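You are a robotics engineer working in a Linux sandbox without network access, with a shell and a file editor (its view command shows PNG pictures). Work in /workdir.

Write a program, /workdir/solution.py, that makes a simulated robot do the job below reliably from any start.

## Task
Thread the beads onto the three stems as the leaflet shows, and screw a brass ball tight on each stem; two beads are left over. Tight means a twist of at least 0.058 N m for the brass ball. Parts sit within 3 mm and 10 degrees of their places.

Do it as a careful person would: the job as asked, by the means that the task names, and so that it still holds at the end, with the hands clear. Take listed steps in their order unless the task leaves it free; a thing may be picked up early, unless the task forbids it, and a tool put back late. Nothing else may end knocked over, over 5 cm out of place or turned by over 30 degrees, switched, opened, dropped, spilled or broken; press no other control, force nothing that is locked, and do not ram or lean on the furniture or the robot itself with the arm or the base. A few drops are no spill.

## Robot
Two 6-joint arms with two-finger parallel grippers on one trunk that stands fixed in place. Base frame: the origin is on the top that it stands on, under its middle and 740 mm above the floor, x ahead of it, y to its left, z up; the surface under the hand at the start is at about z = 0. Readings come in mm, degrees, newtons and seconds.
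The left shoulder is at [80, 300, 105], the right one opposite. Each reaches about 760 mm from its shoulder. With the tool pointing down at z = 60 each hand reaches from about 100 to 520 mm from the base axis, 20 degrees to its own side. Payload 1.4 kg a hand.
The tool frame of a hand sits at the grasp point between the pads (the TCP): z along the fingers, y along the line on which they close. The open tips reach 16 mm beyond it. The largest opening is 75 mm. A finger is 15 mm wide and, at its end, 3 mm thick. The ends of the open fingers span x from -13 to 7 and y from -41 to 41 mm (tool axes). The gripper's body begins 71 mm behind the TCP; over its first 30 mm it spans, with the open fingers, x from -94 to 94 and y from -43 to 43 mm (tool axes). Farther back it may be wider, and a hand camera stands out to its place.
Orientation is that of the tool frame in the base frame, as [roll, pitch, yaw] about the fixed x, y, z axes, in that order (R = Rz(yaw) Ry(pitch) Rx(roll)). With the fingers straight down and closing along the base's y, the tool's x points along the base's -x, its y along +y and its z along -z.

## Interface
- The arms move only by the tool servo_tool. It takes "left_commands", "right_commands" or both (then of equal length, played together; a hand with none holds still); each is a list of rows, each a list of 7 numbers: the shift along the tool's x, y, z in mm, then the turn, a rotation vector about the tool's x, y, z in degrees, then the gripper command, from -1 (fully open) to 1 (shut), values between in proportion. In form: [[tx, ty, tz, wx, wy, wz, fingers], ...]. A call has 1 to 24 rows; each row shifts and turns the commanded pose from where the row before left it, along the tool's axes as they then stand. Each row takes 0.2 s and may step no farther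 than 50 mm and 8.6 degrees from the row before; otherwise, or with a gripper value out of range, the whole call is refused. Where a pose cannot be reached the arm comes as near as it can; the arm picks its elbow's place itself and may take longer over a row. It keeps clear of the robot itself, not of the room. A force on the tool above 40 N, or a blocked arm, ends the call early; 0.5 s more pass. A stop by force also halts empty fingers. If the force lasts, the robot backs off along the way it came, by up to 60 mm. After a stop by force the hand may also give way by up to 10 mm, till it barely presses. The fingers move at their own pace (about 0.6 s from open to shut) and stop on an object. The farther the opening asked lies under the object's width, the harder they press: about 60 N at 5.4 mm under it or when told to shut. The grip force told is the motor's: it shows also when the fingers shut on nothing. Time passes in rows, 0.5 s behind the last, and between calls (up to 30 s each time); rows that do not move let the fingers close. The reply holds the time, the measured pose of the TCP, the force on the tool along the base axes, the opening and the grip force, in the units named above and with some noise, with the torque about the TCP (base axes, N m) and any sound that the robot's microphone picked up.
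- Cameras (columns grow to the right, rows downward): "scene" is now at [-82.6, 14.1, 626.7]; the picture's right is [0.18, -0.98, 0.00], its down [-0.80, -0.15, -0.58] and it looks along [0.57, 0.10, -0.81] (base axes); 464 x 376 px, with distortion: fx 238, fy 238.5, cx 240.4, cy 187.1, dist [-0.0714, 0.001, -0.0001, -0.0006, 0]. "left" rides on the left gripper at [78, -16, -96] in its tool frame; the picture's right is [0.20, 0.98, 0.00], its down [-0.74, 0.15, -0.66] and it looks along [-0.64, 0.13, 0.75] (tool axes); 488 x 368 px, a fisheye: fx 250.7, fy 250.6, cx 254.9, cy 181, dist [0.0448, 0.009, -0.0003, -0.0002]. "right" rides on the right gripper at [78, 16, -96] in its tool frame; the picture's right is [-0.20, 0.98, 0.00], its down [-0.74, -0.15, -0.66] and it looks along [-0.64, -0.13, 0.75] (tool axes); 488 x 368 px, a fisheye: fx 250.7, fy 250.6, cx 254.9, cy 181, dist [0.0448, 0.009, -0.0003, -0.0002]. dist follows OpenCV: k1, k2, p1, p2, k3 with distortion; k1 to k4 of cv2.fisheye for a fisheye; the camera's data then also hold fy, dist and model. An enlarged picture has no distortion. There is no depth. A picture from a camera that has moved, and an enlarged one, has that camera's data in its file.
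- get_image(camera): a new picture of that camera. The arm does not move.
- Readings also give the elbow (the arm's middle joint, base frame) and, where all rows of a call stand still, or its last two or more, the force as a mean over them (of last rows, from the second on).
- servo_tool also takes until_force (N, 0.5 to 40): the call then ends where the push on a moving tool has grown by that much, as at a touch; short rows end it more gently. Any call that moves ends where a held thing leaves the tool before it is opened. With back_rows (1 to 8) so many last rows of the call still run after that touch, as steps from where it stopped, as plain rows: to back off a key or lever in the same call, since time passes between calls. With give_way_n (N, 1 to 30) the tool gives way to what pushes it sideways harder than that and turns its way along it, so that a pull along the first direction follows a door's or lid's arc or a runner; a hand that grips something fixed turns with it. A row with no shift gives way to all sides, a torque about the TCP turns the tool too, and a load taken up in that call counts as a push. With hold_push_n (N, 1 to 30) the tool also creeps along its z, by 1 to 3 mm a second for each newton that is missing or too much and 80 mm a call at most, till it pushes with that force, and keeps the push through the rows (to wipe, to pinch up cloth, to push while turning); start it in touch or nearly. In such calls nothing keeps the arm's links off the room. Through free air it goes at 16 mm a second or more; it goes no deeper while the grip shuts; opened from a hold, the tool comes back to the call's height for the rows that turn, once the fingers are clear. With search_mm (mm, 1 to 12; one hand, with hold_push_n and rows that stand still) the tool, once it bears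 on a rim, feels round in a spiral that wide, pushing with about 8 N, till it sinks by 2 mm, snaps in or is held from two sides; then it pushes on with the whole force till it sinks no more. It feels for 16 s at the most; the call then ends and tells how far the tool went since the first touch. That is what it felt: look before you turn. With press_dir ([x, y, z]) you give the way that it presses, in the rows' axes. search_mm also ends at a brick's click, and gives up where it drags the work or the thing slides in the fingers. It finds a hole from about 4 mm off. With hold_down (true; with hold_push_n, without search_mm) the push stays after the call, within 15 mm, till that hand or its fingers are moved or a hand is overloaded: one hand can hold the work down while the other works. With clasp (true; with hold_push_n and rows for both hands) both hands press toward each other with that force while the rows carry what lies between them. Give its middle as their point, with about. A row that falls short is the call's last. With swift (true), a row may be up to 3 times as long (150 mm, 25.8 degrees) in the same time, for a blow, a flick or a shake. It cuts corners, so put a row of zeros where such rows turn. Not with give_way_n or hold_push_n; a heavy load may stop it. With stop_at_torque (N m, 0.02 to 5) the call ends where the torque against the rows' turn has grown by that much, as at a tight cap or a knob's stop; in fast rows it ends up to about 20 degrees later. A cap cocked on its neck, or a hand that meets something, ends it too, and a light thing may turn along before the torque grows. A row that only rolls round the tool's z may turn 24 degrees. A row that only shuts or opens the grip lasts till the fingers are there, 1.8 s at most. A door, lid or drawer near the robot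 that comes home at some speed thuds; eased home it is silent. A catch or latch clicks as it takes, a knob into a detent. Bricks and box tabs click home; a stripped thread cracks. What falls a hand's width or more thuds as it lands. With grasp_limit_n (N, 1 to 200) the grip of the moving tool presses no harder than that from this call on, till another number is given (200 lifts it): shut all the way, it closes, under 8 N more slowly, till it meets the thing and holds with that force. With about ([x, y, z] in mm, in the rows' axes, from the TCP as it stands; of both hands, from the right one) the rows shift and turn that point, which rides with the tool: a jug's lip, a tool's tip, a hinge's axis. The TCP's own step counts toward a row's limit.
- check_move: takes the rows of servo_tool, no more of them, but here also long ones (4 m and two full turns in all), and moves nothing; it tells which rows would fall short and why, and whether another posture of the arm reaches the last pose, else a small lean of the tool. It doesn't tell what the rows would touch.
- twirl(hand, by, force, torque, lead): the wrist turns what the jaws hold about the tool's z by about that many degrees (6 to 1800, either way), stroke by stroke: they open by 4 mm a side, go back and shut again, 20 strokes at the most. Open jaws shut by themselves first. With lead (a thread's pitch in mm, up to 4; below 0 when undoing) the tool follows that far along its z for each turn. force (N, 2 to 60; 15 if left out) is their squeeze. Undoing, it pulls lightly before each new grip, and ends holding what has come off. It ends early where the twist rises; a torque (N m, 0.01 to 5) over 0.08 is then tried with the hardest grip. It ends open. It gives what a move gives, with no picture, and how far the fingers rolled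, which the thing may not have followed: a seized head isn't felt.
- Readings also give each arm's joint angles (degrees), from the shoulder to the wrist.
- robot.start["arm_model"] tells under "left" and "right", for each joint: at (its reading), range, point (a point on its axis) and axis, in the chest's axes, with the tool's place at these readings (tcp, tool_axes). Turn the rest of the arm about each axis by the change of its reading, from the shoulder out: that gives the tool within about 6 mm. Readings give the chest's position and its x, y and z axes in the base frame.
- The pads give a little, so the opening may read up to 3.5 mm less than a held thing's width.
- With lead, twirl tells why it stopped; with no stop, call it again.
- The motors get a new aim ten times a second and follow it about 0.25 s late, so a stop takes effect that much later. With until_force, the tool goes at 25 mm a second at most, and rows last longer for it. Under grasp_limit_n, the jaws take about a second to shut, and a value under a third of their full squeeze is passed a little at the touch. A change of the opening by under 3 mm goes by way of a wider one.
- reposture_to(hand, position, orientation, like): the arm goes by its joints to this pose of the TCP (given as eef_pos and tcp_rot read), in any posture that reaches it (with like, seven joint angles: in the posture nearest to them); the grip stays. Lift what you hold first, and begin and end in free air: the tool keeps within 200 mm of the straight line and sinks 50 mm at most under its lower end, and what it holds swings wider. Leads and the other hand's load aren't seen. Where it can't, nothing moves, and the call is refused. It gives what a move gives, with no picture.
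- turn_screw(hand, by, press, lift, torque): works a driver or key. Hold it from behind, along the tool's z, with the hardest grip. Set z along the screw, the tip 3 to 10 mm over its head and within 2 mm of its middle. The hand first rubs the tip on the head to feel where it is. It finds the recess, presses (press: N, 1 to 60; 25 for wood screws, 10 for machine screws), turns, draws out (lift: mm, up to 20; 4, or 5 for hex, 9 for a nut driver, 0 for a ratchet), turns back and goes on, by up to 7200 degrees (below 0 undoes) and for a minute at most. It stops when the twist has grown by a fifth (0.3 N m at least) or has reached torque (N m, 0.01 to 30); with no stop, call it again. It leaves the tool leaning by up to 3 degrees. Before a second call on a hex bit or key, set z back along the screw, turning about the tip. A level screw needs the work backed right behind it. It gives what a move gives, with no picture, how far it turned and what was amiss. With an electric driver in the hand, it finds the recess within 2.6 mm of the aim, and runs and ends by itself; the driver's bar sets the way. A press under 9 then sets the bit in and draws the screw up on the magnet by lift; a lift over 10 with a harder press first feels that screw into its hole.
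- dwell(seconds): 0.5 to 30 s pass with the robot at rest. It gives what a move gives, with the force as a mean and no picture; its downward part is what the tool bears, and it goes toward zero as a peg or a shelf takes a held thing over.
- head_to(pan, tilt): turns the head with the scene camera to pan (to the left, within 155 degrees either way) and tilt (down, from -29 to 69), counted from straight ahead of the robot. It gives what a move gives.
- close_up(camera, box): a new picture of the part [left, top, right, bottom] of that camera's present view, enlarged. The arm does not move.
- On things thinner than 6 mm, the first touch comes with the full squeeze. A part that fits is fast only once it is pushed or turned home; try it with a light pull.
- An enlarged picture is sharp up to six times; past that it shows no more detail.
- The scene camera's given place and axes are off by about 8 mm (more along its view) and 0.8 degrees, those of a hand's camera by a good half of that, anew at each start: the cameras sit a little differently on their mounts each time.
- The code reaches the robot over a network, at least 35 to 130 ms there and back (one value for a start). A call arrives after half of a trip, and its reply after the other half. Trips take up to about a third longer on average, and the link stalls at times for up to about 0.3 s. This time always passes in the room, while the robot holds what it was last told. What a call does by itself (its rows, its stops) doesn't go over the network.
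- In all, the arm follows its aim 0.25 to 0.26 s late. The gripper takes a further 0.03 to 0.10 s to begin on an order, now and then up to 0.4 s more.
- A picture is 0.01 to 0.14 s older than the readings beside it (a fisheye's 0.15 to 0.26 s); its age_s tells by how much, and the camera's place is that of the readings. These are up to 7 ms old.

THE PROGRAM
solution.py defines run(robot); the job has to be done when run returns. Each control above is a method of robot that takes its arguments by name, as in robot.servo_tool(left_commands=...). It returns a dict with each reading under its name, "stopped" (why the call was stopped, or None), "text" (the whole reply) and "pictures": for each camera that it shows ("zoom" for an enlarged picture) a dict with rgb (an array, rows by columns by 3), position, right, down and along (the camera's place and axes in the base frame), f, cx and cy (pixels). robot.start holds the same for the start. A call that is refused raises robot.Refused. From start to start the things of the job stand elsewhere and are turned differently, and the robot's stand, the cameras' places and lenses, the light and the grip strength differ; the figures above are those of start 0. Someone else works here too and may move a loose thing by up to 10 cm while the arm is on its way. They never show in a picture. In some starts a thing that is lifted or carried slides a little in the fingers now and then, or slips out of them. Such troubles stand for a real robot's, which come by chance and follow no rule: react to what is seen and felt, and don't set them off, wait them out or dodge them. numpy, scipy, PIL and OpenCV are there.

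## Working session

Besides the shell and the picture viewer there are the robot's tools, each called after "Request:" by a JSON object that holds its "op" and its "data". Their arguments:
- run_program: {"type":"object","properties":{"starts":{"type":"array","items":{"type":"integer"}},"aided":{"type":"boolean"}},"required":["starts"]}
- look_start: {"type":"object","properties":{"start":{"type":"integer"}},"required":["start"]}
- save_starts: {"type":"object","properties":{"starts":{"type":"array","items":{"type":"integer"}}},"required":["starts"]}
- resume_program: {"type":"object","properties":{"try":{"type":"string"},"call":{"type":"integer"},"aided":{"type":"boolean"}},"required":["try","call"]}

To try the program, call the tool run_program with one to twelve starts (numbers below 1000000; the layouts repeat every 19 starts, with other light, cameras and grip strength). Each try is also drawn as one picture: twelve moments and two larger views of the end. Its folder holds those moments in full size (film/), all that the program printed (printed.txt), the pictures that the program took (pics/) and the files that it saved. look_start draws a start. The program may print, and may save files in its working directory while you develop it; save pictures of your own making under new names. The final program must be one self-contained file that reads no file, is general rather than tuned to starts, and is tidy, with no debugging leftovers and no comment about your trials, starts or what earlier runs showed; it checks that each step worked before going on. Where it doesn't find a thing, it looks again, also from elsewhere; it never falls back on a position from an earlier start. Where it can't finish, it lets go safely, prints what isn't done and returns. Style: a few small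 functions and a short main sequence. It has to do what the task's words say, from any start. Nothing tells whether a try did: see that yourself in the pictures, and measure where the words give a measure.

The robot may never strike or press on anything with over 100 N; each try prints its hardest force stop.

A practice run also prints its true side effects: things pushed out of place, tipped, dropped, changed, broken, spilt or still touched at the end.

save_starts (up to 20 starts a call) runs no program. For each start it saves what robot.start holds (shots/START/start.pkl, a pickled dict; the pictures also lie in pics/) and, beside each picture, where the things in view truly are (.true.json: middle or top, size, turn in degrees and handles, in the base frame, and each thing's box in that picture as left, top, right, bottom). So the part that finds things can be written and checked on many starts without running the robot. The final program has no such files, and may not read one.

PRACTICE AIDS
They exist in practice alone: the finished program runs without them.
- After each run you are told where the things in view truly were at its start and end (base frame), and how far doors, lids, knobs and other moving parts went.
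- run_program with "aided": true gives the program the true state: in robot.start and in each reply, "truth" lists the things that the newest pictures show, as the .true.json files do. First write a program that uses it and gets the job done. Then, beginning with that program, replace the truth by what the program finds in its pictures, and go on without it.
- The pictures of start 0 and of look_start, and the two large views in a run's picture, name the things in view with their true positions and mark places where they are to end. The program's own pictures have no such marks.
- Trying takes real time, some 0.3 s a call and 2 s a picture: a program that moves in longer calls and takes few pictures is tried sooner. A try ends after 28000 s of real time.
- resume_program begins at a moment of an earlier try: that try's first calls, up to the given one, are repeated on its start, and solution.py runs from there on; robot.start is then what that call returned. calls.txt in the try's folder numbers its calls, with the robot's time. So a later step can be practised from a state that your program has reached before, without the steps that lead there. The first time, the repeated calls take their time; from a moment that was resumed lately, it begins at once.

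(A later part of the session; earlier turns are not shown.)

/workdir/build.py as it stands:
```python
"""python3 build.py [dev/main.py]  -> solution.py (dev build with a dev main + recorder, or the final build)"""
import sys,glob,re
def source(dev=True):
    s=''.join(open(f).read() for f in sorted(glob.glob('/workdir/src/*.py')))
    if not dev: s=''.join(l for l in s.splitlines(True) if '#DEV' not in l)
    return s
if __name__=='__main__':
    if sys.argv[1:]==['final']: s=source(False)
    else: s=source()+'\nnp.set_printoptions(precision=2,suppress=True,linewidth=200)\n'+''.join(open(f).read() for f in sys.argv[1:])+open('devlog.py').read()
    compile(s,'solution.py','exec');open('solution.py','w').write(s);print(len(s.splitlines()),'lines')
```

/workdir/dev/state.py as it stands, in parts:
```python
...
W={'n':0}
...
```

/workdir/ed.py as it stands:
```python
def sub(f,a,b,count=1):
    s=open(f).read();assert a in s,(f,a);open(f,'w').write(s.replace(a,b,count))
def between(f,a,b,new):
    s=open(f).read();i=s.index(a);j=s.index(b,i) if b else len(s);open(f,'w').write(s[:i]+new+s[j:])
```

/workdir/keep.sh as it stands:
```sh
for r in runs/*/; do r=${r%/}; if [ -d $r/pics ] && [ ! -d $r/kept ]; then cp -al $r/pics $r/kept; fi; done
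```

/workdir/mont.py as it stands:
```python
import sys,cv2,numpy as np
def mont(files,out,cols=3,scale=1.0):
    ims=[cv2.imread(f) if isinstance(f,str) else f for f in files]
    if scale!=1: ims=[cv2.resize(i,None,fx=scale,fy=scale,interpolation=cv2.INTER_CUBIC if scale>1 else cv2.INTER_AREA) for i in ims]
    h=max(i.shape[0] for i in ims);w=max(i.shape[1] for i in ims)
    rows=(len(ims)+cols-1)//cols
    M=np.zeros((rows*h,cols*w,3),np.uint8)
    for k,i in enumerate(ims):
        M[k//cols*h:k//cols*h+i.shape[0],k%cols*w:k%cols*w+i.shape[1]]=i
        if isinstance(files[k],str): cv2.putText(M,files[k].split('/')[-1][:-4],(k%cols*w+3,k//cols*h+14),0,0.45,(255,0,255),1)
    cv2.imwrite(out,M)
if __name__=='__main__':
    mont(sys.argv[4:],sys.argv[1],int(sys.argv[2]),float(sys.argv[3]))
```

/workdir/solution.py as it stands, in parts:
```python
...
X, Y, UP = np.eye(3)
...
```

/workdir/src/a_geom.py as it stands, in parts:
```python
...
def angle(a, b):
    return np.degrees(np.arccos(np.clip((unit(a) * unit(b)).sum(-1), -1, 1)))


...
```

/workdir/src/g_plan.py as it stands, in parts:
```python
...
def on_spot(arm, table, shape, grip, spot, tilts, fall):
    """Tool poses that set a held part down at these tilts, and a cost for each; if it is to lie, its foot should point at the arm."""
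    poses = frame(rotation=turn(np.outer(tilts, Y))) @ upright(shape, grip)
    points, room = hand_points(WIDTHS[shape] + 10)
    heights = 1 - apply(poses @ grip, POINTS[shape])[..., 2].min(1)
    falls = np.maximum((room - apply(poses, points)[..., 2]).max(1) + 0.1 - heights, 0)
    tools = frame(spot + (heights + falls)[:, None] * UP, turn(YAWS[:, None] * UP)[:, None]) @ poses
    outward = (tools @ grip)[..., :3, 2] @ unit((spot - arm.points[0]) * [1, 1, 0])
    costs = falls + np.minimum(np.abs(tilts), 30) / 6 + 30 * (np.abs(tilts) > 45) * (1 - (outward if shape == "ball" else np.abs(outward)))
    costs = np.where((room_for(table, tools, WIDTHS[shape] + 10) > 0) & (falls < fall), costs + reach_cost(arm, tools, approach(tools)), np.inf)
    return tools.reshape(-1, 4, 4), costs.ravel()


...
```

```bash
cd /workdir && export OMP_NUM_THREADS=1 OPENBLAS_NUM_THREADS=1 && python3 - <<'E'
from ed import *
sub('src/g_plan.py',"""    costs = falls + np.minimum(np.abs(tilts), 30) / 6 + 30""","""    costs = falls + np.minimum(np.abs(tilts), 30) / 6 + np.maximum(angle(poses[:, :3, 2], -UP) - 30, 0) / 3
    costs = costs + 30""")
E
grep -n "costs = " src/g_plan.py | tail -8; cat > dev/m1.py <<'E'
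W['most']=14
E
cat t_plan.py; time python3 t_plan.py 4 9 11 12 14 15 6 2>&1 | tail -60
```

```text
108:    costs = np.array([reach_cost(arm, tools) + np.where(room > 2, 3 / (1 + np.abs(room)), np.inf) + way_cost(arm, tools).min() for arm in arms])
109:    costs = np.lib.stride_tricks.sliding_window_view(costs, STROKE // 10 + 1, axis=1).max(-1)
121:        costs = reach_cost(arm, tools) + way_cost(arm, tools) + np.abs(angle(turns @ SIGHT, -UP) - slant) / 10
135:    costs = np.abs(norm((spots - arm.points[0])[:, :2], axis=1) - 240) + 0.1 * norm(spots - table.base[:3, 3], axis=1) + 20 * crowding
153:    costs = falls + np.minimum(np.abs(tilts), 30) / 6 + np.maximum(angle(poses[:, :3, 2], -UP) - 30, 0) / 3
154:    costs = costs + 30 * (np.abs(tilts) > 45) * (1 - (outward if shape == "ball" else np.abs(outward)))
155:    costs = np.where((room_for(table, tools, WIDTHS[shape] + 10) > 0) & (falls < fall), costs + reach_cost(arm, tools, approach(tools)), np.inf)
164:    costs = np.where((lean >= leans[0]) & (lean <= leans[1]), np.minimum(((lean - 20) / 10) ** 2, 4) + 6 * np.abs(turns[:, :, 1] @ thing.pose[:3, 2]), np.inf)
exec(open('data.py').read())
class R: start=pickle.load(open('shots/0/start.pkl','rb'))
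arms=[Arm(R,s) for s in ('left','right')]
LAY=pickle.load(open('layouts.pkl','rb'))
def world(k):
    p=pickle.load(open(f'shots/{k}/start.pkl','rb'))['pictures']['scene'];pl,_=plan_view([p],camera_pose(p));m=dark_block(pl)
    B=np.array([min((315,265),key=lambda x:abs(x-m[0]-7)),min((55,5,-45,-95,-145),key=lambda y:abs(y-m[1])),0.])
    tb=Table();tb.base=tb.board=frame(B);tb.leaflet=frame(B+[198,0,0]);rng=np.random.default_rng(k)
    for t in LAY[k]:
        if any(w in t['name'] for w in ('base','board','leaflet')): continue
        kind=tuple(t['name'].split()[:2]);yaw=t['yaw'] if t['tilt']%180==0 or kind[1]=='cube' else rng.uniform(0,360)
        if kind[1]=='disc' and t['tilt']%180: 
            d=np.subtract(t['centre'],B+[34,0,0]);yaw=(0 if d[0]>0 else 180) if abs(d[0])>127 else 90*np.sign(d[1])
        th=Thing(kind,frame(np.array(t['centre'])+3.5*UP*(kind==BALL),turn(yaw*UP)@turn(min(t['tilt'],180-t['tilt'])*Y)),99)
        if t['tilt']%180==0: th.settle()
        tb.sightings.append([th])
    return tb
def desc(T): return (round(np.degrees(np.arctan2(-T[0,1],T[1,1]))),round(np.degrees(np.arctan2(-T[2,0],-T[2,2]))))
def one(k):
    tb=world(k);out=[];t0=time.time()
    for stem,kind in [(s,x) for s in range(3) for x in STACKS[s]]+[(s,BALL) for s in (2,0,1)]:
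        L=tb.loose(kind)
        if not L and kind==BALL: L=[Thing(BALL,frame([150,0,16.3]),99)];tb.sightings.append(L)
        if L:
            th=L[0]
            for it in range(4):
                w=next(plans(arms,tb,th,stem),None);tb.forget(th)
                s=f"  {kind} {th.centre} tilt {angle(th.pose[:3,2],UP):.0f}"
                if not w: out.append(s+' NONE');break
                g=inv(w.tool)@th.pose;P,pc=over_stem(w.arm,tb,th.shape,g,stem);aside=pc.min()==np.inf
                if aside:
                    spot=free_spot(w.arm,tb)
                    for landing in landings(th.shape):
                        P,pc=on_spot(w.arm,tb,th.shape,g,spot,*landing)
                        if pc.min()<np.inf: break
                P=P[pc.argmin()]
                if w.cost>8 or aside or it:
                    out.append(s+f" cost {w.cost:.1f} {w.arm.side} {desc(w.tool)} {apply(inv(w.tool),th.centre)} w{w.width-WIDTHS[th.shape]:.0f} -> {desc(P)}"+(f" aside {(P@g)[:3,3]}" if aside else ''))
                if not aside: break
                th=Thing(kind,P@g,99)
                if abs(th.pose[2,2])>0.85: th.pose=frame(th.centre,swing(th.pose[:3,2]*np.sign(th.pose[2,2]),UP)@th.pose[:3,:3])
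                th.settle();tb.sightings.append([th])
        tb.stacks[stem].append(Thing(kind,frame(tb.next_place(stem,kind[1]))))
    print(k,round(time.time()-t0),'\n'.join(out),flush=True)
if __name__=='__main__':
    from multiprocessing import Pool
    cv2.setNumThreads(1);Pool(2).map(one,[int(a) for a in sys.argv[1:]] or range(19),1)
9 17   ('white', 'cube') [308.  200.   19.9] tilt 0 cost 8.2 left (0, 25) [ 1.5  0.  11.6] w14 -> (-30, 25)
  ('blue', 'cube') [308.  145.   19.9] tilt 0 cost 8.1 right (0, 25) [ 1.5  0.  11.6] w14 -> (0, 25)
4 29   ('orange', 'disc') [213. 222.  12.] tilt 72 cost 9.2 left (0, 35) [-3.   0.  10.3] w14 -> (140, -37) aside [280.   390.     6.57]
  ('orange', 'disc') [280.   390.     5.45] tilt 0 cost 6.1 left (0, 25) [ 4.5  0.  12.9] w14 -> (-20, 25)
11 18   ('yellow', 'barrel') [ 405. -400.    8.] tilt 87 NONE
  ('orange', 'round') [404.  141.   20.7] tilt 0 cost 8.0 right (50, 30) [-0.   0.  11.6] w14 -> (10, 30)
12 31   ('teal', 'round') [ 200. -137.   10.] tilt 44 cost 9.0 right (140, -15) [ 3. -0.  9.] w14 -> (130, 17)
  ('blue', 'cube') [308.  145.   19.9] tilt 0 cost 8.1 right (0, 25) [ 1.5  0.  11.6] w14 -> (0, 25)
14 25   ('teal', 'round') [ 189. -291.   10.] tilt 62 cost 10.1 right (-81, -25) [-4.5  0.  11.6] w14 -> (-10, 35)
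  ('teal', 'barrel') [ 194. -342.    8.] tilt 87 cost 11.3 right (-50, 10) [ 1.5 -0.  10.3] w14 -> (70, 13) aside [145.   -75.     8.95]
  ('teal', 'barrel') [145.   -75.     7.95] tilt 90 cost 13.1 right (70, 35) [ 3.   0.  11.6] w14 -> (-50, -36) aside [145.   -75.    14.79]
  ('teal', 'barrel') [145.   -75.    12.45] tilt 0 cost 3.1 right (20, 25) [-1.5  0.   9. ] w14 -> (20, 25)
  ('orange', 'round') [346.  218.    8.7] tilt 0 cost 9.9 right (45, 35) [ 1.5  0.  11.6] w14 -> (10, 35)
15 18   ('white', 'cube') [277.  307.    7.9] tilt 0 cost 10.9 left (68, 25) [ 6.   0.  12.9] w14 -> (0, 25)
6 37   ('brass', 'ball') [383.   60.   27.9] tilt 0 cost 14.3 left (53, -40) [-1.5 -0.  12.9] w14 -> (50, -32) aside [145.    75.    17.72]
  ('brass', 'ball') [145.   75.   15.9] tilt 0 cost 3.1 left (-20, 25) [-1.5 -0.   9. ] w14 -> (-20, 25)
real	1m39.886s
user	2m55.364s
sys	0m1.380s
```

```bash
cd /workdir && python3 build.py dev/state.py dev/m1.py && cp -r src src_bak4
```

```text
1625 lines
```

Request:
{"op": "run_program", "data": {"starts": [78,80,81,82,83,85,87,88,89,90,91,94], "aided": true}}

```text
start 78: the program ran to its end; ended at 925 s after 543 calls; force stops 0; side effects: none; picture: runs/027_start78/film.png
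truly, at the start (base frame, mm): orange disc bead middle [108.0, 131.0, 6.0], turned -117.0 degrees; teal round bead middle [260.0, -151.0, 21.0], turned 11.0 degrees; yellow barrel bead middle [468.0, -220.0, 25.0], turned 4.0 degrees; white round bead middle [430.0, -171.0, 21.0], turned 89.0 degrees; red double-cone bead middle [308.0, 140.0, 22.0], turned -90.0 degrees; blue barrel bead middle [308.0, -130.0, 25.0], turned -90.0 degrees; white cube bead middle [295.0, 318.0, 8.0], turned 126.0 degrees; red round bead middle [234.0, 335.0, 9.0], turned 114.0 degrees; teal barrel bead middle [255.0, -185.0, 25.0], turned -90.0 degrees; yellow double-cone bead middle [361.0, 195.0, 22.0], turned -90.0 degrees; teal disc bead middle [321.0, -244.0, 18.0], turned 101.0 degrees; blue cube bead middle [281.0, 222.0, 20.0], turned 146.0 degrees; yellow round bead middle [308.0, -185.0, 21.0], turned -90.0 degrees; white disc bead middle [403.0, -80.0, 18.0], turned -171.0 degrees; orange round bead middle [340.0, 253.0, 21.0], turned 36.0 degrees; brass ball middle [381.0, 80.0, 25.0], turned -104.0 degrees
truly, at the end (base frame, mm): orange disc bead middle [315.0, 61.0, 42.0], turned -126.0 degrees; teal round bead middle [315.0, 62.0, 56.0], turned 61.0 degrees; yellow barrel bead middle [316.0, 61.0, 77.0], turned 35.0 degrees; white round bead middle [315.0, 61.0, 98.0], turned 91.0 degrees; red double-cone bead middle [315.0, 61.0, 117.0], turned -96.0 degrees; blue barrel bead middle [315.0, 5.0, 48.0], turned -68.0 degrees; white cube bead middle [315.0, 5.0, 69.0], turned 179.0 degrees; red round bead middle [315.0, 5.0, 86.0], turned 114.0 degrees; teal barrel bead middle [315.0, 6.0, 107.0], turned -54.0 degrees; yellow double-cone bead middle [315.0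, 5.0, 129.0], turned -123.0 degrees; teal disc bead middle [315.0, -52.0, 42.0], turned 142.0 degrees; blue cube bead middle [314.0, -51.0, 55.0], turned 90.0 degrees; yellow round bead middle [308.0, -185.0, 21.0], turned -90.0 degrees; white disc bead middle [403.0, -80.0, 18.0], turned -171.0 degrees; orange round bead middle [340.0, 253.0, 21.0], turned 36.0 degrees; brass ball middle [381.0, 80.0, 25.0], turned -104.0 degrees
6 there is no way to take the white cube
11 the blue cube is not on its stem
11 the blue cube doesn't come into clear view
11 the blue cube doesn't come into clear view
11 there is no way to take the blue cube
11 there is no way to take the blue cube
11 there is no way to take the blue cube
12 blue cube is not on the right stem
12 yellow round is not on the right stem
12 white disc is not on the right stem
12 orange round is not on the right stem
12 brass ball is not on the right stem
12 brass ball is not tight on the right stem
12 brass ball is not on the left stem
12 brass ball is not tight on the left stem
12 brass ball is not on the middle stem
12 brass ball is not tight on the middle stem
real s 1462 16:50:43

start 80: the program ran to its end; ended at 1964 s after 943 calls; force stops 0; side effects: none; picture: runs/027_start80/film.png
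truly, at the start (base frame, mm): orange disc bead middle [213.0, 222.0, 12.0], turned 107.0 degrees; teal round bead middle [251.0, -12.0, 21.0], turned 95.0 degrees; yellow barrel bead middle [401.0, -234.0, 25.0], turned -18.0 degrees; white round bead middle [361.0, -185.0, 21.0], turned -90.0 degrees; red double-cone bead middle [322.0, 161.0, 22.0], turned -12.0 degrees; blue barrel bead middle [324.0, -114.0, 25.0], turned 92.0 degrees; white cube bead middle [343.0, 317.0, 8.0], turned 108.0 degrees; red round bead middle [245.0, 289.0, 21.0], turned 37.0 degrees; teal barrel bead middle [255.0, -185.0, 25.0], turned -90.0 degrees; yellow double-cone bead middle [430.0, 212.0, 22.0], turned 150.0 degrees; teal disc bead middle [303.0, -224.0, 18.0], turned 12.0 degrees; blue cube bead middle [308.0, 195.0, 20.0], turned -90.0 degrees; yellow round bead middle [292.0, -163.0, 21.0], turned -127.0 degrees; white disc bead middle [457.0, -73.0, 18.0], turned -81.0 degrees; orange round bead middle [418.0, 271.0, 21.0], turned 147.0 degrees; brass ball middle [438.0, 164.0, 25.0], turned 153.0 degrees
truly, at the end (base frame, mm): red double-cone bead middle [314.0, 60.0, 116.0], turned 36.0 degrees; white cube bead middle [314.0, 4.0, 69.0], turned -163.0 degrees; red round bead middle [315.0, 4.0, 86.0], turned -23.0 degrees; yellow double-cone bead middle [315.0, 4.0, 129.0], turned 119.0 degrees; blue cube bead middle [314.0, -52.0, 55.0], turned -5.0 degrees; white disc bead middle [315.0, -53.0, 86.0], turned -103.0 degrees; orange round bead middle [315.0, -52.0, 100.0], turned 115.0 degrees; brass ball middle [314.0, 60.0, 139.0], turned 110.0 degrees; brass ball middle [315.0, 4.0, 151.0], turned 10.0 degrees; brass ball middle [315.0, -52.0, 122.0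], turned 37.0 degrees; red barrel bead middle [255.0, -240.0, 25.0], turned -90.0 degrees
real s 3116 17:18:14

start 81: the program ran to its end; ended at 1052 s after 474 calls; force stops 0; side effects: none; picture: runs/027_start81/film.png
truly, at the start (base frame, mm): orange disc bead middle [180.0, 201.0, 18.0], turned 87.0 degrees; teal round bead middle [183.0, -147.0, 21.0], turned -6.0 degrees; yellow barrel bead middle [329.0, -287.0, 25.0], turned 38.0 degrees; white round bead middle [311.0, -235.0, 21.0], turned -90.0 degrees; red double-cone bead middle [235.0, 134.0, 22.0], turned 92.0 degrees; blue barrel bead middle [258.0, -180.0, 25.0], turned -90.0 degrees; white cube bead middle [236.0, 266.0, 8.0], turned 153.0 degrees; red round bead middle [119.0, 230.0, 9.0], turned 118.0 degrees; teal barrel bead middle [111.0, -234.0, 13.0], turned -61.0 degrees; yellow double-cone bead middle [313.0, 224.0, 22.0], turned 118.0 degrees; teal disc bead middle [261.0, -308.0, 18.0], turned -78.0 degrees; blue cube bead middle [266.0, 173.0, 20.0], turned 27.0 degrees; yellow round bead middle [271.0, -216.0, 21.0], turned 92.0 degrees; white disc bead middle [311.0, -180.0, 18.0], turned -90.0 degrees; orange round bead middle [293.0, 296.0, 9.0], turned 162.0 degrees; brass ball middle [418.0, 6.0, 25.0], turned 18.0 degrees
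truly, at the end (base frame, mm): orange disc bead middle [265.0, 11.0, 42.0], turned 57.0 degrees; teal round bead middle [266.0, 11.0, 56.0], turned -46.0 degrees; yellow barrel bead middle [265.0, 11.0, 77.0], turned 48.0 degrees; white round bead middle [265.0, 10.0, 98.0], turned -82.0 degrees; red double-cone bead middle [265.0, 11.0, 117.0], turned 62.0 degrees; blue barrel bead middle [265.0, -46.0, 49.0], turned -65.0 degrees; white cube bead middle [266.0, -45.0, 69.0], turned 91.0 degrees; red round bead middle [119.0, 230.0, 9.0], turned 118.0 degrees; teal barrel bead middle [111.0, -234.0, 13.0], turned -61.0 degrees; yellow double-cone bead middle [313.0, 224.0, 22.0], turned 118.0 degrees; teal disc bead middle [261.0, -308.0, 18.0], turned -78.0 degrees; blue cube bead middle [266.0, 173.0, 20.0], turned 27.0 degrees; yellow round bead middle [271.0, -216.0, 21.0], turned 92.0 degrees; white disc bead middle [311.0, -180.0, 18.0], turned -90.0 degrees; orange round bead middle [293.0, 296.0, 9.0], turned 162.0 degrees; brass ball middle [418.0, 6.0, 25.0], turned 18.0 degrees
7 there is no way to take the red round
7 there is no way to take the red round
7 there is no way to take the red round
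7 there is no way to take the red round
7 there is no way to take the red round
7 there is no way to take the red round
8 red round is not on the middle stem
8 teal barrel is not on the middle stem
8 yellow double-cone is not on the middle stem
8 teal disc is not on the right stem
8 blue cube is not on the right stem
8 yellow round is not on the right stem
8 white disc is not on the right stem
8 orange round is not on the right stem
8 brass ball is not on the right stem
8 brass ball is not tight on the right stem
8 brass ball is not on the left stem
8 brass ball is not tight on the left stem
8 brass ball is not on the middle stem
8 brass ball is not tight on the middle stem
real s 1664 16:53:36

start 82: the program ran to its end; ended at 3270 s after 1569 calls; force stops 0; side effects: none; picture: runs/027_start82/film.png
truly, at the start (base frame, mm): orange disc bead middle [109.0, 144.0, 6.0], turned -52.0 degrees; teal round bead middle [254.0, -98.0, 21.0], turned -52.0 degrees; yellow barrel bead middle [392.0, -195.0, 25.0], turned -36.0 degrees; white round bead middle [352.0, -154.0, 21.0], turned -57.0 degrees; red double-cone bead middle [330.0, 193.0, 22.0], turned 28.0 degrees; blue barrel bead middle [308.0, -80.0, 25.0], turned -90.0 degrees; white cube bead middle [317.0, 327.0, 20.0], turned 63.0 degrees; red round bead middle [241.0, 292.0, 21.0], turned -162.0 degrees; teal barrel bead middle [190.0, -165.0, 13.0], turned -167.0 degrees; yellow double-cone bead middle [361.0, 245.0, 22.0], turned -90.0 degrees; teal disc bead middle [293.0, -253.0, 6.0], turned 80.0 degrees; blue cube bead middle [308.0, 245.0, 20.0], turned -90.0 degrees; yellow round bead middle [308.0, -135.0, 21.0], turned -90.0 degrees; white disc bead middle [361.0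, -80.0, 18.0], turned -90.0 degrees; orange round bead middle [393.0, 332.0, 21.0], turned 141.0 degrees; brass ball middle [212.0, 81.0, 13.0], turned 93.0 degrees
truly, at the end (base frame, mm): orange disc bead middle [315.0, 112.0, 41.0], turned -62.0 degrees; teal round bead middle [315.0, 112.0, 56.0], turned -11.0 degrees; yellow barrel bead middle [315.0, 112.0, 77.0], turned -34.0 degrees; white round bead middle [315.0, 112.0, 98.0], turned -87.0 degrees; red double-cone bead middle [315.0, 112.0, 116.0], turned 28.0 degrees; blue barrel bead middle [316.0, 56.0, 48.0], turned -108.0 degrees; white cube bead middle [315.0, 56.0, 69.0], turned 79.0 degrees; red round bead middle [316.0, 56.0, 86.0], turned 154.0 degrees; teal barrel bead middle [315.0, 56.0, 107.0], turned -117.0 degrees; yellow double-cone bead middle [315.0, 56.0, 129.0], turned -127.0 degrees; teal disc bead middle [316.0, 0.0, 41.0], turned 168.0 degrees; blue cube bead middle [316.0, 0.0, 55.0], turned -94.0 degrees; yellow round bead middle [316.0, 0.0, 72.0], turned -59.0 degrees; white disc bead middle [316.0, 0.0, 86.0], turned -110.0 degrees; orange round bead middle [316.0, 0.0, 100.0], turned 108.0 degrees; brass ball middle [316.0, 0.0, 122.0], turned 61.0 degrees
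19 the base is not where it was
19 the brass ball doesn't come into clear view
19 the brass ball doesn't come into clear view
19 the brass ball doesn't come into clear view
19 the brass ball doesn't come into clear view
19 the arm fell short of its aim
20 brass ball is not on the middle stem
20 brass ball is not tight on the middle stem
real s 4469 17:39:57

start 83: the program ran to its end; ended at 1922 s after 993 calls; force stops 0; side effects: none; picture: runs/027_start83/film.png
truly, at the start (base frame, mm): orange disc bead middle [236.0, 208.0, 18.0], turned -31.0 degrees; teal round bead middle [234.0, -99.0, 21.0], turned 91.0 degrees; yellow barrel bead middle [430.0, -260.0, 25.0], turned -22.0 degrees; white round bead middle [386.0, -216.0, 21.0], turned 75.0 degrees; red double-cone bead middle [308.0, 140.0, 22.0], turned -90.0 degrees; blue barrel bead middle [308.0, -130.0, 25.0], turned -90.0 degrees; white cube bead middle [335.0, 311.0, 8.0], turned -1.0 degrees; red round bead middle [255.0, 250.0, 21.0], turned -90.0 degrees; teal barrel bead middle [232.0, -165.0, 25.0], turned -50.0 degrees; yellow double-cone bead middle [443.0, 193.0, 22.0], turned -96.0 degrees; teal disc bead middle [268.0, -293.0, 11.0], turned -20.0 degrees; blue cube bead middle [308.0, 195.0, 20.0], turned -90.0 degrees; yellow round bead middle [310.0, -173.0, 21.0], turned 8.0 degrees; white disc bead middle [361.0, -130.0, 18.0], turned -90.0 degrees; orange round bead middle [389.0, 228.0, 21.0], turned 158.0 degrees; brass ball middle [198.0, 89.0, 13.0], turned -178.0 degrees
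truly, at the end (base frame, mm): orange disc bead middle [315.0, 61.0, 41.0], turned -62.0 degrees; red double-cone bead middle [314.0, 61.0, 116.0], turned -103.0 degrees; white cube bead middle [314.0, 5.0, 69.0], turned -91.0 degrees; red round bead middle [314.0, 4.0, 86.0], turned -109.0 degrees; teal barrel bead middle [315.0, 5.0, 107.0], turned -20.0 degrees; yellow double-cone bead middle [315.0, 4.0, 129.0], turned -122.0 degrees; blue cube bead middle [315.0, -52.0, 55.0], turned -89.0 degrees; orange round bead middle [315.0, -51.0, 100.0], turned 138.0 degrees; brass ball middle [315.0, 61.0, 139.0], turned 153.0 degrees; brass ball middle [315.0, 5.0, 151.0], turned 143.0 degrees; brass ball middle [315.0, -51.0, 122.0], turned 135.0 degrees; red barrel bead middle [255.0, -240.0, 25.0], turned -90.0 degrees; teal double-cone bead middle [255.0, 140.0, 22.0], turned -90.0 degrees
15 stopped in row 9 (left hand): the held thing left the tool; the commanded p
real s 3115 17:17:25

start 85: the program ran to its end; ended at 1968 s after 963 calls; force stops 0; side effects: none; picture: runs/027_start85/film.png
truly, at the start (base frame, mm): orange disc bead middle [244.0, 183.0, 18.0], turned 10.0 degrees; teal round bead middle [225.0, -180.0, 21.0], turned -165.0 degrees; yellow barrel bead middle [408.0, -331.0, 25.0], turned -38.0 degrees; white round bead middle [351.0, -250.0, 21.0], turned 0.0 degrees; red double-cone bead middle [332.0, 92.0, 22.0], turned -144.0 degrees; blue barrel bead middle [299.0, -202.0, 25.0], turned 10.0 degrees; white cube bead middle [308.0, 200.0, 20.0], turned -90.0 degrees; red round bead middle [283.0, 236.0, 21.0], turned 166.0 degrees; teal barrel bead middle [255.0, -235.0, 25.0], turned -90.0 degrees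; yellow double-cone bead middle [411.0, 139.0, 22.0], turned 57.0 degrees; teal disc bead middle [301.0, -343.0, 11.0], turned 31.0 degrees; blue cube bead middle [308.0, 145.0, 20.0], turned -90.0 degrees; yellow round bead middle [308.0, -235.0, 21.0], turned -90.0 degrees; white disc bead middle [449.0, -173.0, 18.0], turned 114.0 degrees; orange round bead middle [429.0, 221.0, 21.0], turned 52.0 degrees; brass ball middle [242.0, 252.0, 13.0], turned 13.0 degrees
truly, at the end (base frame, mm): orange disc bead middle [314.0, 10.0, 41.0], turned -23.0 degrees; teal round bead middle [314.0, 10.0, 56.0], turned -128.0 degrees; yellow barrel bead middle [314.0, 9.0, 77.0], turned -31.0 degrees; white round bead middle [314.0, 9.0, 98.0], turned -4.0 degrees; red double-cone bead middle [314.0, 10.0, 116.0], turned -144.0 degrees; white cube bead middle [314.0, -46.0, 69.0], turned 179.0 degrees; red round bead middle [314.0, -46.0, 86.0], turned 115.0 degrees; teal barrel bead middle [314.0, -46.0, 107.0], turned -42.0 degrees; yellow double-cone bead middle [314.0, -46.0, 129.0], turned 30.0 degrees; teal disc bead middle [314.0, -103.0, 41.0], turned 151.0 degrees; blue cube bead middle [314.0, -102.0, 55.0], turned -90.0 degrees; white disc bead middle [314.0, -102.0, 86.0], turned 148.0 degrees; orange round bead middle [314.0, -102.0, 100.0], turned 30.0 degrees; brass ball middle [315.0, 10.0, 139.0], turned 54.0 degrees; brass ball middle [314.0, -102.0, 122.0], turned 81.0 degrees; brass ball middle [314.0, -46.0, 151.0], turned -151.0 degrees
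13 the white disc lies askew in the fingers
real s 3007 17:16:27

start 87: the program ran to its end; ended at 1127 s after 487 calls; force stops 0; side effects: none; picture: runs/027_start87/film.png
truly, at the start (base frame, mm): orange disc bead middle [212.0, 96.0, 11.0], turned -68.0 degrees; teal round bead middle [230.0, -221.0, 21.0], turned -180.0 degrees; yellow barrel bead middle [405.0, -400.0, 8.0], turned -176.0 degrees; white round bead middle [439.0, -316.0, 21.0], turned -38.0 degrees; red double-cone bead middle [308.0, 40.0, 22.0], turned -90.0 degrees; blue barrel bead middle [308.0, -230.0, 25.0], turned -90.0 degrees; white cube bead middle [308.0, 150.0, 20.0], turned -90.0 degrees; red round bead middle [275.0, 192.0, 21.0], turned -49.0 degrees; teal barrel bead middle [255.0, -285.0, 25.0], turned -90.0 degrees; yellow double-cone bead middle [432.0, 87.0, 22.0], turned -92.0 degrees; teal disc bead middle [282.0, -398.0, 6.0], turned -75.0 degrees; blue cube bead middle [334.0, 103.0, 20.0], turned -94.0 degrees; yellow round bead middle [340.0, -291.0, 21.0], turned 156.0 degrees; white disc bead middle [420.0, -257.0, 18.0], turned 2.0 degrees; orange round bead middle [404.0, 141.0, 21.0], turned 60.0 degrees; brass ball middle [208.0, -97.0, 13.0], turned -152.0 degrees
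truly, at the end (base frame, mm): orange disc bead middle [212.0, 96.0, 11.0], turned -68.0 degrees; teal round bead middle [230.0, -221.0, 21.0], turned -180.0 degrees; yellow barrel bead middle [405.0, -400.0, 8.0], turned -176.0 degrees; white round bead middle [439.0, -316.0, 21.0], turned -38.0 degrees; red double-cone bead middle [308.0, 40.0, 22.0], turned -90.0 degrees; blue barrel bead middle [308.0, -230.0, 25.0], turned -90.0 degrees; white cube bead middle [308.0, 150.0, 20.0], turned -90.0 degrees; red round bead middle [275.0, 192.0, 21.0], turned -49.0 degrees; teal barrel bead middle [255.0, -285.0, 25.0], turned -90.0 degrees; yellow double-cone bead middle [432.0, 87.0, 22.0], turned -92.0 degrees; teal disc bead middle [282.0, -398.0, 6.0], turned -75.0 degrees; blue cube bead middle [334.0, 103.0, 20.0], turned -94.0 degrees; yellow round bead middle [340.0, -291.0, 21.0], turned 156.0 degrees; white disc bead middle [420.0, -257.0, 18.0], turned 2.0 degrees; orange round bead middle [404.0, 141.0, 21.0], turned 60.0 degrees; brass ball middle [208.0, -97.0, 13.0], turned -152.0 degrees
0 the orange disc doesn't come into clear view
0 the orange disc doesn't come into clear view
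0 the orange disc doesn't come into clear view
0 the orange disc doesn't come into clear view
0 the orange disc doesn't come into clear view
0 the orange disc doesn't come into clear view
1 orange disc is not on the left stem
1 teal round is not on the left stem
1 yellow barrel is not on the left stem
1 white round is not on the left stem
1 red double-cone is not on the left stem
1 blue barrel is not on the middle stem
1 white cube is not on the middle stem
1 red round is not on the middle stem
1 teal barrel is not on the middle stem
1 yellow double-cone is not on the middle stem
1 teal disc is not on the right stem
1 blue cube is not on the right stem
1 yellow round is not on the right stem
1 white disc is not on the right stem
1 orange round is not on the right stem
1 brass ball is not on the right stem
1 brass ball is not tight on the right stem
1 brass ball is not on the left stem
1 brass ball is not tight on the left stem
1 brass ball is not on the middle stem
1 brass ball is not tight on the middle stem
real s 1569 16:51:40

start 88: the program ran to its end; ended at 2198 s after 1018 calls; force stops 0; side effects: none; picture: runs/027_start88/film.png
truly, at the start (base frame, mm): orange disc bead middle [266.0, 162.0, 18.0], turned -121.0 degrees; teal round bead middle [200.0, -137.0, 10.0], turned 64.0 degrees; yellow barrel bead middle [430.0, -265.0, 25.0], turned -25.0 degrees; white round bead middle [412.0, -231.0, 21.0], turned 177.0 degrees; red double-cone bead middle [291.0, 75.0, 22.0], turned -173.0 degrees; blue barrel bead middle [345.0, -181.0, 25.0], turned 94.0 degrees; white cube bead middle [308.0, 200.0, 20.0], turned -90.0 degrees; red round bead middle [206.0, 233.0, 9.0], turned 48.0 degrees; teal barrel bead middle [255.0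, -235.0, 25.0], turned -90.0 degrees; yellow double-cone bead middle [361.0, 145.0, 22.0], turned -90.0 degrees; teal disc bead middle [308.0, -290.0, 18.0], turned -90.0 degrees; blue cube bead middle [308.0, 145.0, 20.0], turned -90.0 degrees; yellow round bead middle [305.0, -218.0, 21.0], turned -91.0 degrees; white disc bead middle [414.0, -108.0, 18.0], turned 175.0 degrees; orange round bead middle [410.0, 287.0, 9.0], turned -34.0 degrees; brass ball middle [390.0, -21.0, 25.0], turned 25.0 degrees
truly, at the end (base frame, mm): orange disc bead middle [315.0, 11.0, 41.0], turned -162.0 degrees; teal round bead middle [315.0, 11.0, 56.0], turned 63.0 degrees; yellow barrel bead middle [315.0, 10.0, 77.0], turned 152.0 degrees; white round bead middle [315.0, 10.0, 98.0], turned 177.0 degrees; red double-cone bead middle [315.0, 10.0, 116.0], turned -144.0 degrees; white cube bead middle [315.0, -46.0, 69.0], turned -90.0 degrees; red round bead middle [315.0, -46.0, 86.0], turned 4.0 degrees; teal barrel bead middle [315.0, -46.0, 107.0], turned -40.0 degrees; yellow double-cone bead middle [315.0, -46.0, 129.0], turned -121.0 degrees; teal disc bead middle [314.0, -102.0, 41.0], turned -41.0 degrees; blue cube bead middle [314.0, -102.0, 55.0], turned -91.0 degrees; white disc bead middle [314.0, -102.0, 86.0], turned 123.0 degrees; orange round bead middle [314.0, -101.0, 100.0], turned -76.0 degrees; brass ball middle [314.0, -102.0, 122.0], turned -86.0 degrees; brass ball middle [315.0, -46.0, 151.0], turned -120.0 degrees; brass ball middle [315.0, 10.0, 139.0], turned 73.0 degrees
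real s 3569 17:25:00

start 89: the program ran to its end; ended at 1964 s after 963 calls; force stops 0; side effects: none; picture: runs/027_start89/film.png
truly, at the start (base frame, mm): orange disc bead middle [200.0, 213.0, 6.0], turned 22.0 degrees; teal round bead middle [255.0, -80.0, 21.0], turned -90.0 degrees; yellow barrel bead middle [428.0, -261.0, 13.0], turned -18.0 degrees; white round bead middle [449.0, -162.0, 21.0], turned 50.0 degrees; red double-cone bead middle [308.0, 190.0, 22.0], turned -90.0 degrees; blue barrel bead middle [308.0, -80.0, 25.0], turned -90.0 degrees; white cube bead middle [308.0, 300.0, 20.0], turned -90.0 degrees; red round bead middle [158.0, 267.0, 9.0], turned 168.0 degrees; teal barrel bead middle [225.0, -149.0, 25.0], turned 159.0 degrees; yellow double-cone bead middle [361.0, 245.0, 22.0], turned -90.0 degrees; teal disc bead middle [384.0, -318.0, 6.0], turned -20.0 degrees; blue cube bead middle [308.0, 245.0, 20.0], turned -90.0 degrees; yellow round bead middle [308.0, -135.0, 21.0], turned -90.0 degrees; white disc bead middle [376.0, -71.0, 18.0], turned -62.0 degrees; orange round bead middle [361.0, 300.0, 21.0], turned -90.0 degrees; brass ball middle [257.0, 356.0, 13.0], turned -33.0 degrees
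truly, at the end (base frame, mm): white round bead middle [314.0, 112.0, 98.0], turned 40.0 degrees; red double-cone bead middle [314.0, 112.0, 116.0], turned -105.0 degrees; white cube bead middle [315.0, 57.0, 69.0], turned -93.0 degrees; red round bead middle [315.0, 56.0, 86.0], turned -177.0 degrees; teal barrel bead middle [314.0, 56.0, 107.0], turned -171.0 degrees; yellow double-cone bead middle [315.0, 57.0, 129.0], turned -131.0 degrees; blue cube bead middle [315.0, 0.0, 55.0], turned -90.0 degrees; white disc bead middle [315.0, 0.0, 86.0], turned -83.0 degrees; orange round bead middle [315.0, 0.0, 100.0], turned -121.0 degrees; brass ball middle [314.0, 112.0, 139.0], turned -154.0 degrees; brass ball middle [315.0, 0.0, 122.0], turned -125.0 degrees; brass ball middle [315.0, 56.0, 151.0], turned -112.0 degrees; red barrel bead middle [255.0, -190.0, 25.0], turned -90.0 degrees; teal double-cone bead middle [255.0, 190.0, 22.0], turned -90.0 degrees
real s 3116 17:17:54

start 90: the program ran to its end; ended at 810 s after 481 calls; force stops 0; side effects: none; picture: runs/027_start90/film.png
truly, at the start (base frame, mm): orange disc bead middle [255.0, 45.0, 18.0], turned -90.0 degrees; teal round bead middle [189.0, -291.0, 10.0], turned 136.0 degrees; yellow barrel bead middle [410.0, -443.0, 13.0], turned -121.0 degrees; white round bead middle [416.0, -344.0, 21.0], turned -3.0 degrees; red double-cone bead middle [308.0, -10.0, 22.0], turned -90.0 degrees; blue barrel bead middle [308.0, -280.0, 25.0], turned -90.0 degrees; white cube bead middle [308.0, 100.0, 20.0], turned -90.0 degrees; red round bead middle [255.0, 100.0, 21.0], turned -90.0 degrees; teal barrel bead middle [194.0, -342.0, 8.0], turned 87.0 degrees; yellow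 double-cone bead middle [468.0, 48.0, 22.0], turned 130.0 degrees; teal disc bead middle [272.0, -430.0, 18.0], turned -106.0 degrees; blue cube bead middle [308.0, 45.0, 20.0], turned -90.0 degrees; yellow round bead middle [308.0, -335.0, 21.0], turned -90.0 degrees; white disc bead middle [416.0, -256.0, 18.0], turned -166.0 degrees; orange round bead middle [346.0, 218.0, 9.0], turned 25.0 degrees; brass ball middle [393.0, 95.0, 25.0], turned 18.0 degrees
truly, at the end (base frame, mm): orange disc bead middle [315.0, -88.0, 42.0], turned -108.0 degrees; teal round bead middle [316.0, -88.0, 56.0], turned 172.0 degrees; yellow barrel bead middle [315.0, -89.0, 77.0], turned -22.0 degrees; white round bead middle [316.0, -89.0, 98.0], turned -2.0 degrees; red double-cone bead middle [315.0, -89.0, 117.0], turned -79.0 degrees; blue barrel bead middle [315.0, -145.0, 49.0], turned -81.0 degrees; white cube bead middle [315.0, -145.0, 69.0], turned -180.0 degrees; red round bead middle [314.0, -145.0, 86.0], turned -121.0 degrees; teal barrel bead middle [194.0, -342.0, 8.0], turned 87.0 degrees; yellow double-cone bead middle [468.0, 48.0, 22.0], turned 130.0 degrees; teal disc bead middle [272.0, -430.0, 18.0], turned -106.0 degrees; blue cube bead middle [308.0, 45.0, 20.0], turned -90.0 degrees; yellow round bead middle [308.0, -335.0, 21.0], turned -90.0 degrees; white disc bead middle [416.0, -256.0, 18.0], turned -166.0 degrees; orange round bead middle [346.0, 218.0, 9.0], turned 25.0 degrees; brass ball middle [393.0, 95.0, 25.0], turned 18.0 degrees
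8 there is no way to take the teal barrel
8 there is no way to take the teal barrel
8 there is no way to take the teal barrel
8 there is no way to take the teal barrel
8 there is no way to take the teal barrel
8 there is no way to take the teal barrel
9 teal barrel is not on the middle stem
9 yellow double-cone is not on the middle stem
9 teal disc is not on the right stem
9 blue cube is not on the right stem
9 yellow round is not on the right stem
9 white disc is not on the right stem
9 orange round is not on the right stem
9 brass ball is not on the right stem
9 brass ball is not tight on the right stem
9 brass ball is not on the left stem
9 brass ball is not tight on the left stem
9 brass ball is not on the middle stem
9 brass ball is not tight on the middle stem
real s 1301 16:47:40

start 91: the program ran to its end; ended at 1950 s after 976 calls; force stops 0; side effects: none; picture: runs/027_start91/film.png
truly, at the start (base frame, mm): orange disc bead middle [133.0, 218.0, 6.0], turned 96.0 degrees; teal round bead middle [175.0, -112.0, 21.0], turned 20.0 degrees; yellow barrel bead middle [368.0, -250.0, 25.0], turned 55.0 degrees; white round bead middle [334.0, -186.0, 21.0], turned 165.0 degrees; red double-cone bead middle [247.0, 149.0, 22.0], turned 138.0 degrees; blue barrel bead middle [301.0, -136.0, 25.0], turned 141.0 degrees; white cube bead middle [277.0, 307.0, 8.0], turned -112.0 degrees; red round bead middle [177.0, 276.0, 21.0], turned -8.0 degrees; teal barrel bead middle [132.0, -167.0, 13.0], turned -20.0 degrees; yellow double-cone bead middle [392.0, 231.0, 22.0], turned -37.0 degrees; teal disc bead middle [258.0, -240.0, 18.0], turned -90.0 degrees; blue cube bead middle [258.0, 195.0, 20.0], turned -90.0 degrees; yellow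 round bead middle [258.0, -185.0, 21.0], turned -90.0 degrees; white disc bead middle [381.0, -71.0, 18.0], turned 86.0 degrees; orange round bead middle [353.0, 321.0, 9.0], turned 142.0 degrees; brass ball middle [144.0, -38.0, 13.0], turned 77.0 degrees
truly, at the end (base frame, mm): red double-cone bead middle [265.0, 61.0, 116.0], turned 125.0 degrees; white cube bead middle [265.0, 6.0, 69.0], turned 178.0 degrees; red round bead middle [265.0, 5.0, 86.0], turned -108.0 degrees; yellow double-cone bead middle [265.0, 6.0, 129.0], turned -78.0 degrees; blue cube bead middle [264.0, -50.0, 55.0], turned -92.0 degrees; orange round bead middle [264.0, -51.0, 100.0], turned 89.0 degrees; brass ball middle [264.0, -51.0, 122.0], turned -44.0 degrees; brass ball middle [265.0, 5.0, 151.0], turned 64.0 degrees; brass ball middle [265.0, 61.0, 139.0], turned 168.0 degrees; red barrel bead middle [205.0, -240.0, 25.0], turned -90.0 degrees; teal double-cone bead middle [205.0, 140.0, 22.0], turned -90.0 degrees
real s 3058 17:16:53

start 94: the program ran to its end; ended at 1919 s after 964 calls; force stops 0; side effects: none; picture: runs/027_start94/film.png
truly, at the start (base frame, mm): orange disc bead middle [179.0, 219.0, 18.0], turned -167.0 degrees; teal round bead middle [205.0, -130.0, 21.0], turned -90.0 degrees; yellow barrel bead middle [399.0, -268.0, 25.0], turned -117.0 degrees; white round bead middle [429.0, -199.0, 21.0], turned -111.0 degrees; red double-cone bead middle [258.0, 140.0, 22.0], turned -90.0 degrees; blue barrel bead middle [258.0, -130.0, 25.0], turned -90.0 degrees; white cube bead middle [285.0, 279.0, 20.0], turned 38.0 degrees; red round bead middle [140.0, 276.0, 9.0], turned 125.0 degrees; teal barrel bead middle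 [205.0, -185.0, 25.0], turned -90.0 degrees; yellow double-cone bead middle [311.0, 195.0, 22.0], turned -90.0 degrees; teal disc bead middle [258.0, -240.0, 18.0], turned -90.0 degrees; blue cube bead middle [234.0, 246.0, 20.0], turned 5.0 degrees; yellow round bead middle [258.0, -185.0, 21.0], turned -90.0 degrees; white disc bead middle [350.0, -109.0, 18.0], turned -93.0 degrees; orange round bead middle [345.0, 262.0, 21.0], turned -90.0 degrees; brass ball middle [422.0, -78.0, 25.0], turned -136.0 degrees
truly, at the end (base frame, mm): red double-cone bead middle [264.0, 60.0, 116.0], turned -111.0 degrees; white cube bead middle [264.0, 5.0, 69.0], turned -6.0 degrees; yellow double-cone bead middle [264.0, 5.0, 129.0], turned -135.0 degrees; orange round bead middle [263.0, -52.0, 100.0], turned -122.0 degrees; brass ball middle [264.0, -52.0, 122.0], turned -164.0 degrees; brass ball middle [264.0, 4.0, 151.0], turned 163.0 degrees; brass ball middle [265.0, 60.0, 139.0], turned -45.0 degrees; red barrel bead middle [205.0, -240.0, 25.0], turned -90.0 degrees
real s 3150 17:18:45
```

```bash
cd /workdir && sh keep.sh; cat lg.sh; sh lg.sh 027_start78 6_0 7_0 | cut -c1-250 | grep -v nudge | head -70
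```

```text
# sh lg.sh run from to
sed -n "/STEP $2/,/STEP $3/p" runs/$1/log.txt | grep -v "check_move\|nudge\|survey\| base \|lowered" | cut -c1-${4:-150}
STEP 6_0 put_on_stem (('white', 'cube'), 1) t 373.9 call 228 16:35:20
  plan [294.19 335.61   7.9 ] 90 left 11.0 [ 96. -40.] [-3.   0.  10.3] 29.8
   fit 57 look 1 [-2.47 -9.65  0.27] 90 [('white cube', 43), ('white disc', 4)]
   TRUE look ('white', 'cube') depth -1.3 across [ 1.46  8.96 -1.42] tilt 90 90
Setback: there is no way to take the white cube
STEP 6_1 put_on_stem (('white', 'cube'), 1) t 391.1 call 236 16:35:52
  plan [294.14 335.68   7.9 ] 90 left 11.0 [ 96. -40.] [-3.   0.  10.3] 29.8
   fit 60 look 1 [-2.47 -9.28  0.41] 90 [('white cube', 42), ('white disc', 3)]
   TRUE look ('white', 'cube') depth -1.0 across [ 1.52  8.56 -1.32] tilt 90 90
  plan [291.67 326.4    7.9 ] 90 left 10.3 [ 97. -35.] [-1.5  0.  10.3] 29.8
   shut cube 15.5 15.8
   TRUE hand ('white', 'cube') depth 1.7 across [0.98 5.94 0.08] tilt 90 90
   fit 61 in hand 40 [-2.97  0.15  9.31] moved [-0.78  0.55 -0.88] 0.2
  set down [145.  75.   0.] 150 [-30.  26.]
  plan [145.   75.    7.9] 0 left 5.2 [-90.  25.] [ 1.5  0.  11.6] 29.8
   fit 62 look 1 [-3.53  0.18 -1.53] 1 [('white cube', 77), ('white disc', 11)]
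   TRUE look ('white', 'cube') depth -1.1 across [-0.75 -0.89  0.87] tilt 0 1
  plan [141.47  75.18   7.9 ] 0 left 5.2 [-32.  30.] [ 1.5  0.  11.6] 29.8
   fit 63 look 1 [-0.57  0.09 -1.39] 1 [('white cube', 66), ('white disc', 12)]
   TRUE look ('white', 'cube') depth -1.1 across [ 0.5  -0.54  0.79] tilt 0 1
  plan [140.9   75.27   7.9 ] 0 left 4.9 [-32.  30.] [ 1.5  0.  11.6] 29.8
   shut cube 15.9 15.8
   TRUE hand ('white', 'cube') depth -1.6 across [ 0.04 -0.33  0.39] tilt 1 1
   fit 64 in hand 51 [ 1.85  0.19 11.27] moved [ 1.14  1.54 -0.53] 1.4
  hover [ 1. 31.]
   TRUE hand ('white', 'cube') depth 0.3 across [-0.02  0.05 -0.03] tilt 0 1
   fit 67 in hand 49 [ 2.53  0.13 10.49] moved [ 0.68 -0.06 -0.78] 0.4
   tilt 0.7 gap 7.2
   TRUE hand ('white', 'cube') depth -0.7 across [0.4  0.08 0.85] tilt 3 176
   fit 68 in hand 40 [ 2.3   0.11 10.81] moved [-0.22 -0.02  0.32] 180.0
   threaded [  0.66   0.41 -14.05] 176.1
   fit 69 on stem 79 [ 0.4   1.43 -0.1 ]
STEP 7_0 put_on_stem (('red', 'round'), 1) t 508.8 call 302 16:38:36
```

```bash
cd /workdir && sh lg.sh 027_start78 11_0 11_2 | cut -c1-250 | grep -v nudge | head -70
```

```text
STEP 11_0 put_on_stem (('blue', 'cube'), 2) t 688.1 call 423 16:41:52
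  plan [281.   239.18  19.9 ] 0 left 11.2 [-36.  20.] [ 4.5  0.  10.3] 29.8
   fit 98 look 2 [-3.04 -1.39 -1.35] 3 [('blue cube', 77)]
   TRUE look ('blue', 'cube') depth -0.1 across [2.6  1.12 1.4 ] tilt 0 3
  plan [277.96 237.78  19.9 ] 0 left 12.2 [-34.  20.] [ 6.   0.  10.3] 29.8
   shut cube 15.8 15.6
   TRUE hand ('blue', 'cube') depth -1.3 across [1.42 0.04 1.68] tilt 1 1
   fit 99 in hand 64 [ 5.01  0.15 12.15] moved [-0.96  0.08  0.98] 1.1
  hover [-89.  21.]
   TRUE hand ('blue', 'cube') depth -0.2 across [-0.05  0.35 -0.49] tilt 1 1
   fit 102 in hand 72 [ 4.52  0.14 12.75] moved [-0.5  -0.01  0.6 ] 0.4
   tilt 0.7 gap 6.0
  hover [-89.  21.]
   TRUE hand ('blue', 'cube') depth 0.4 across [ 0.26  0.05 -0.02] tilt 1 0
   fit 105 in hand 72 [ 4.4   0.18 12.87] moved [-0.12  0.04  0.12] 0.0
   tilt 0.4 gap 5.8
   TRUE hand ('blue', 'cube') depth -0.8 across [-0.02 -0.48  0.62] tilt 2 3
   fit 106 in hand 71 [ 4.39  0.18 12.91] moved [-0.01 -0.    0.03] 0.1
   threaded [ -0.45   0.1  -13.51] 2.9
   fit 107 on stem 29 [-1.39  0.34 -1.01]
Setback: the blue cube is not on its stem
STEP 11_1 put_on_stem (('blue', 'cube'), 2) t 749.4 call 465 16:43:15
Setback: the blue cube doesn't come into clear view
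STEP 11_2 put_on_stem (('blue', 'cube'), 2) t 761.1 call 478 16:46:09
```

```bash
cd /workdir && sed -n "/STEP 11_0/,/STEP 11_3/p" runs/027_start78/log.txt | cut -c1-220 | grep -v nudge | tail -50; ls runs/027_start78/fits | sed -n '55,62p;104,125p'; python3 mont.py v/a.png 4 0.6 runs/027_start78/fits/057* runs/027_start78/fits/060* runs/027_start78/fits/061* runs/027_start78/fits/106* runs/027_start78/fits/107* runs/027_start78/fits/108* runs/027_start78/fits/109* runs/027_start78/fits/11[0-4]*
```

```text
STEP 11_0 put_on_stem (('blue', 'cube'), 2) t 688.1 call 423 16:41:52
  plan [281.   239.18  19.9 ] 0 left 11.2 [-36.  20.] [ 4.5  0.  10.3] 29.8
   fit 98 look 2 [-3.04 -1.39 -1.35] 3 [('blue cube', 77)]
   TRUE look ('blue', 'cube') depth -0.1 across [2.6  1.12 1.4 ] tilt 0 3
  plan [277.96 237.78  19.9 ] 0 left 12.2 [-34.  20.] [ 6.   0.  10.3] 29.8
   shut cube 15.8 15.6
   TRUE hand ('blue', 'cube') depth -1.3 across [1.42 0.04 1.68] tilt 1 1
   fit 99 in hand 64 [ 5.01  0.15 12.15] moved [-0.96  0.08  0.98] 1.1
  hover [-89.  21.]
   fit 100 base [0.7   nan  nan 0.87] [0.21 0.79 0.11]
   fit 101 base [0.67  nan  nan 0.81] [-0.77 -0.24 -0.81]
   TRUE hand ('blue', 'cube') depth -0.2 across [-0.05  0.35 -0.49] tilt 1 1
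   fit 102 in hand 72 [ 4.52  0.14 12.75] moved [-0.5  -0.01  0.6 ] 0.4
   tilt 0.7 gap 6.0
  hover [-89.  21.]
   fit 103 base [0.7   nan  nan 0.92] [-0.12 -0.17  0.74]
   fit 104 base [0.72  nan  nan 0.83] [ 0.05  0.38 -0.86]
   TRUE hand ('blue', 'cube') depth 0.4 across [ 0.26  0.05 -0.02] tilt 1 0
   fit 105 in hand 72 [ 4.4   0.18 12.87] moved [-0.12  0.04  0.12] 0.0
   tilt 0.4 gap 5.8
   lowered 0.5182359150655458 -0.02593652312253414
   lowered 0.5182359150655458 -0.02593652312253414
   TRUE hand ('blue', 'cube') depth -0.8 across [-0.02 -0.48  0.62] tilt 2 3
   fit 106 in hand 71 [ 4.39  0.18 12.91] moved [-0.01 -0.    0.03] 0.1
   threaded [ -0.45   0.1  -13.51] 2.9
   fit 107 on stem 29 [-1.39  0.34 -1.01]
Setback: the blue cube is not on its stem
STEP 11_1 put_on_stem (('blue', 'cube'), 2) t 749.4 call 465 16:43:15
   fit 108 scene base [0.93 0.19 0.36 0.53] [ 6.56  2.22  0.27 -0.42 -0.15  0.51]
survey [317.56  22.22   0.  ] [-0.   -0.    0.51] 9 [(('yellow', 'barrel'), array([384.,  99.,  26.]), 28, 27), (('blue', 'cube'), array([326., -35.,  44.]), 11, 0), (('teal', 'double-cone'), array([257., 157.,  21.]), 3
Setback: the blue cube doesn't come into clear view
STEP 11_2 put_on_stem (('blue', 'cube'), 2) t 761.1 call 478 16:46:09
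   fit 110 scene base [0.93 0.21 0.34 0.62] [ 6.54  2.19  0.03 -0.06 -0.    0.47]
survey [317.54  22.19   0.  ] [-0.   -0.    0.47] 9 [(('yellow', 'barrel'), array([384.,  99.,  26.]), 28, 27), (('blue', 'cube'), array([326., -35.,  44.]), 11, 0), (('teal', 'double-cone'), array([257., 156.,  21.]), 3
Setback: the blue cube doesn't come into clear view
STEP 11_3 put_on_stem (('blue', 'cube'), 2) t 761.1 call 486 16:48:20
055_in_hand.jpg
056_on_stem.jpg
057_look.jpg
058_scene_base.jpg
059_plan.jpg
060_look.jpg
061_in_hand.jpg
062_look.jpg
104_base.jpg
105_in_hand.jpg
106_in_hand.jpg
107_on_stem.jpg
108_scene_base.jpg
109_plan.jpg
110_scene_base.jpg
111_plan.jpg
112_scene_base.jpg
113_plan.jpg
114_look.jpg
115_scene_base.jpg
116_plan.jpg
117_look.jpg
118_scene_base.jpg
119_plan.jpg
120_look.jpg
121_scene_base.jpg
122_plan.jpg
```

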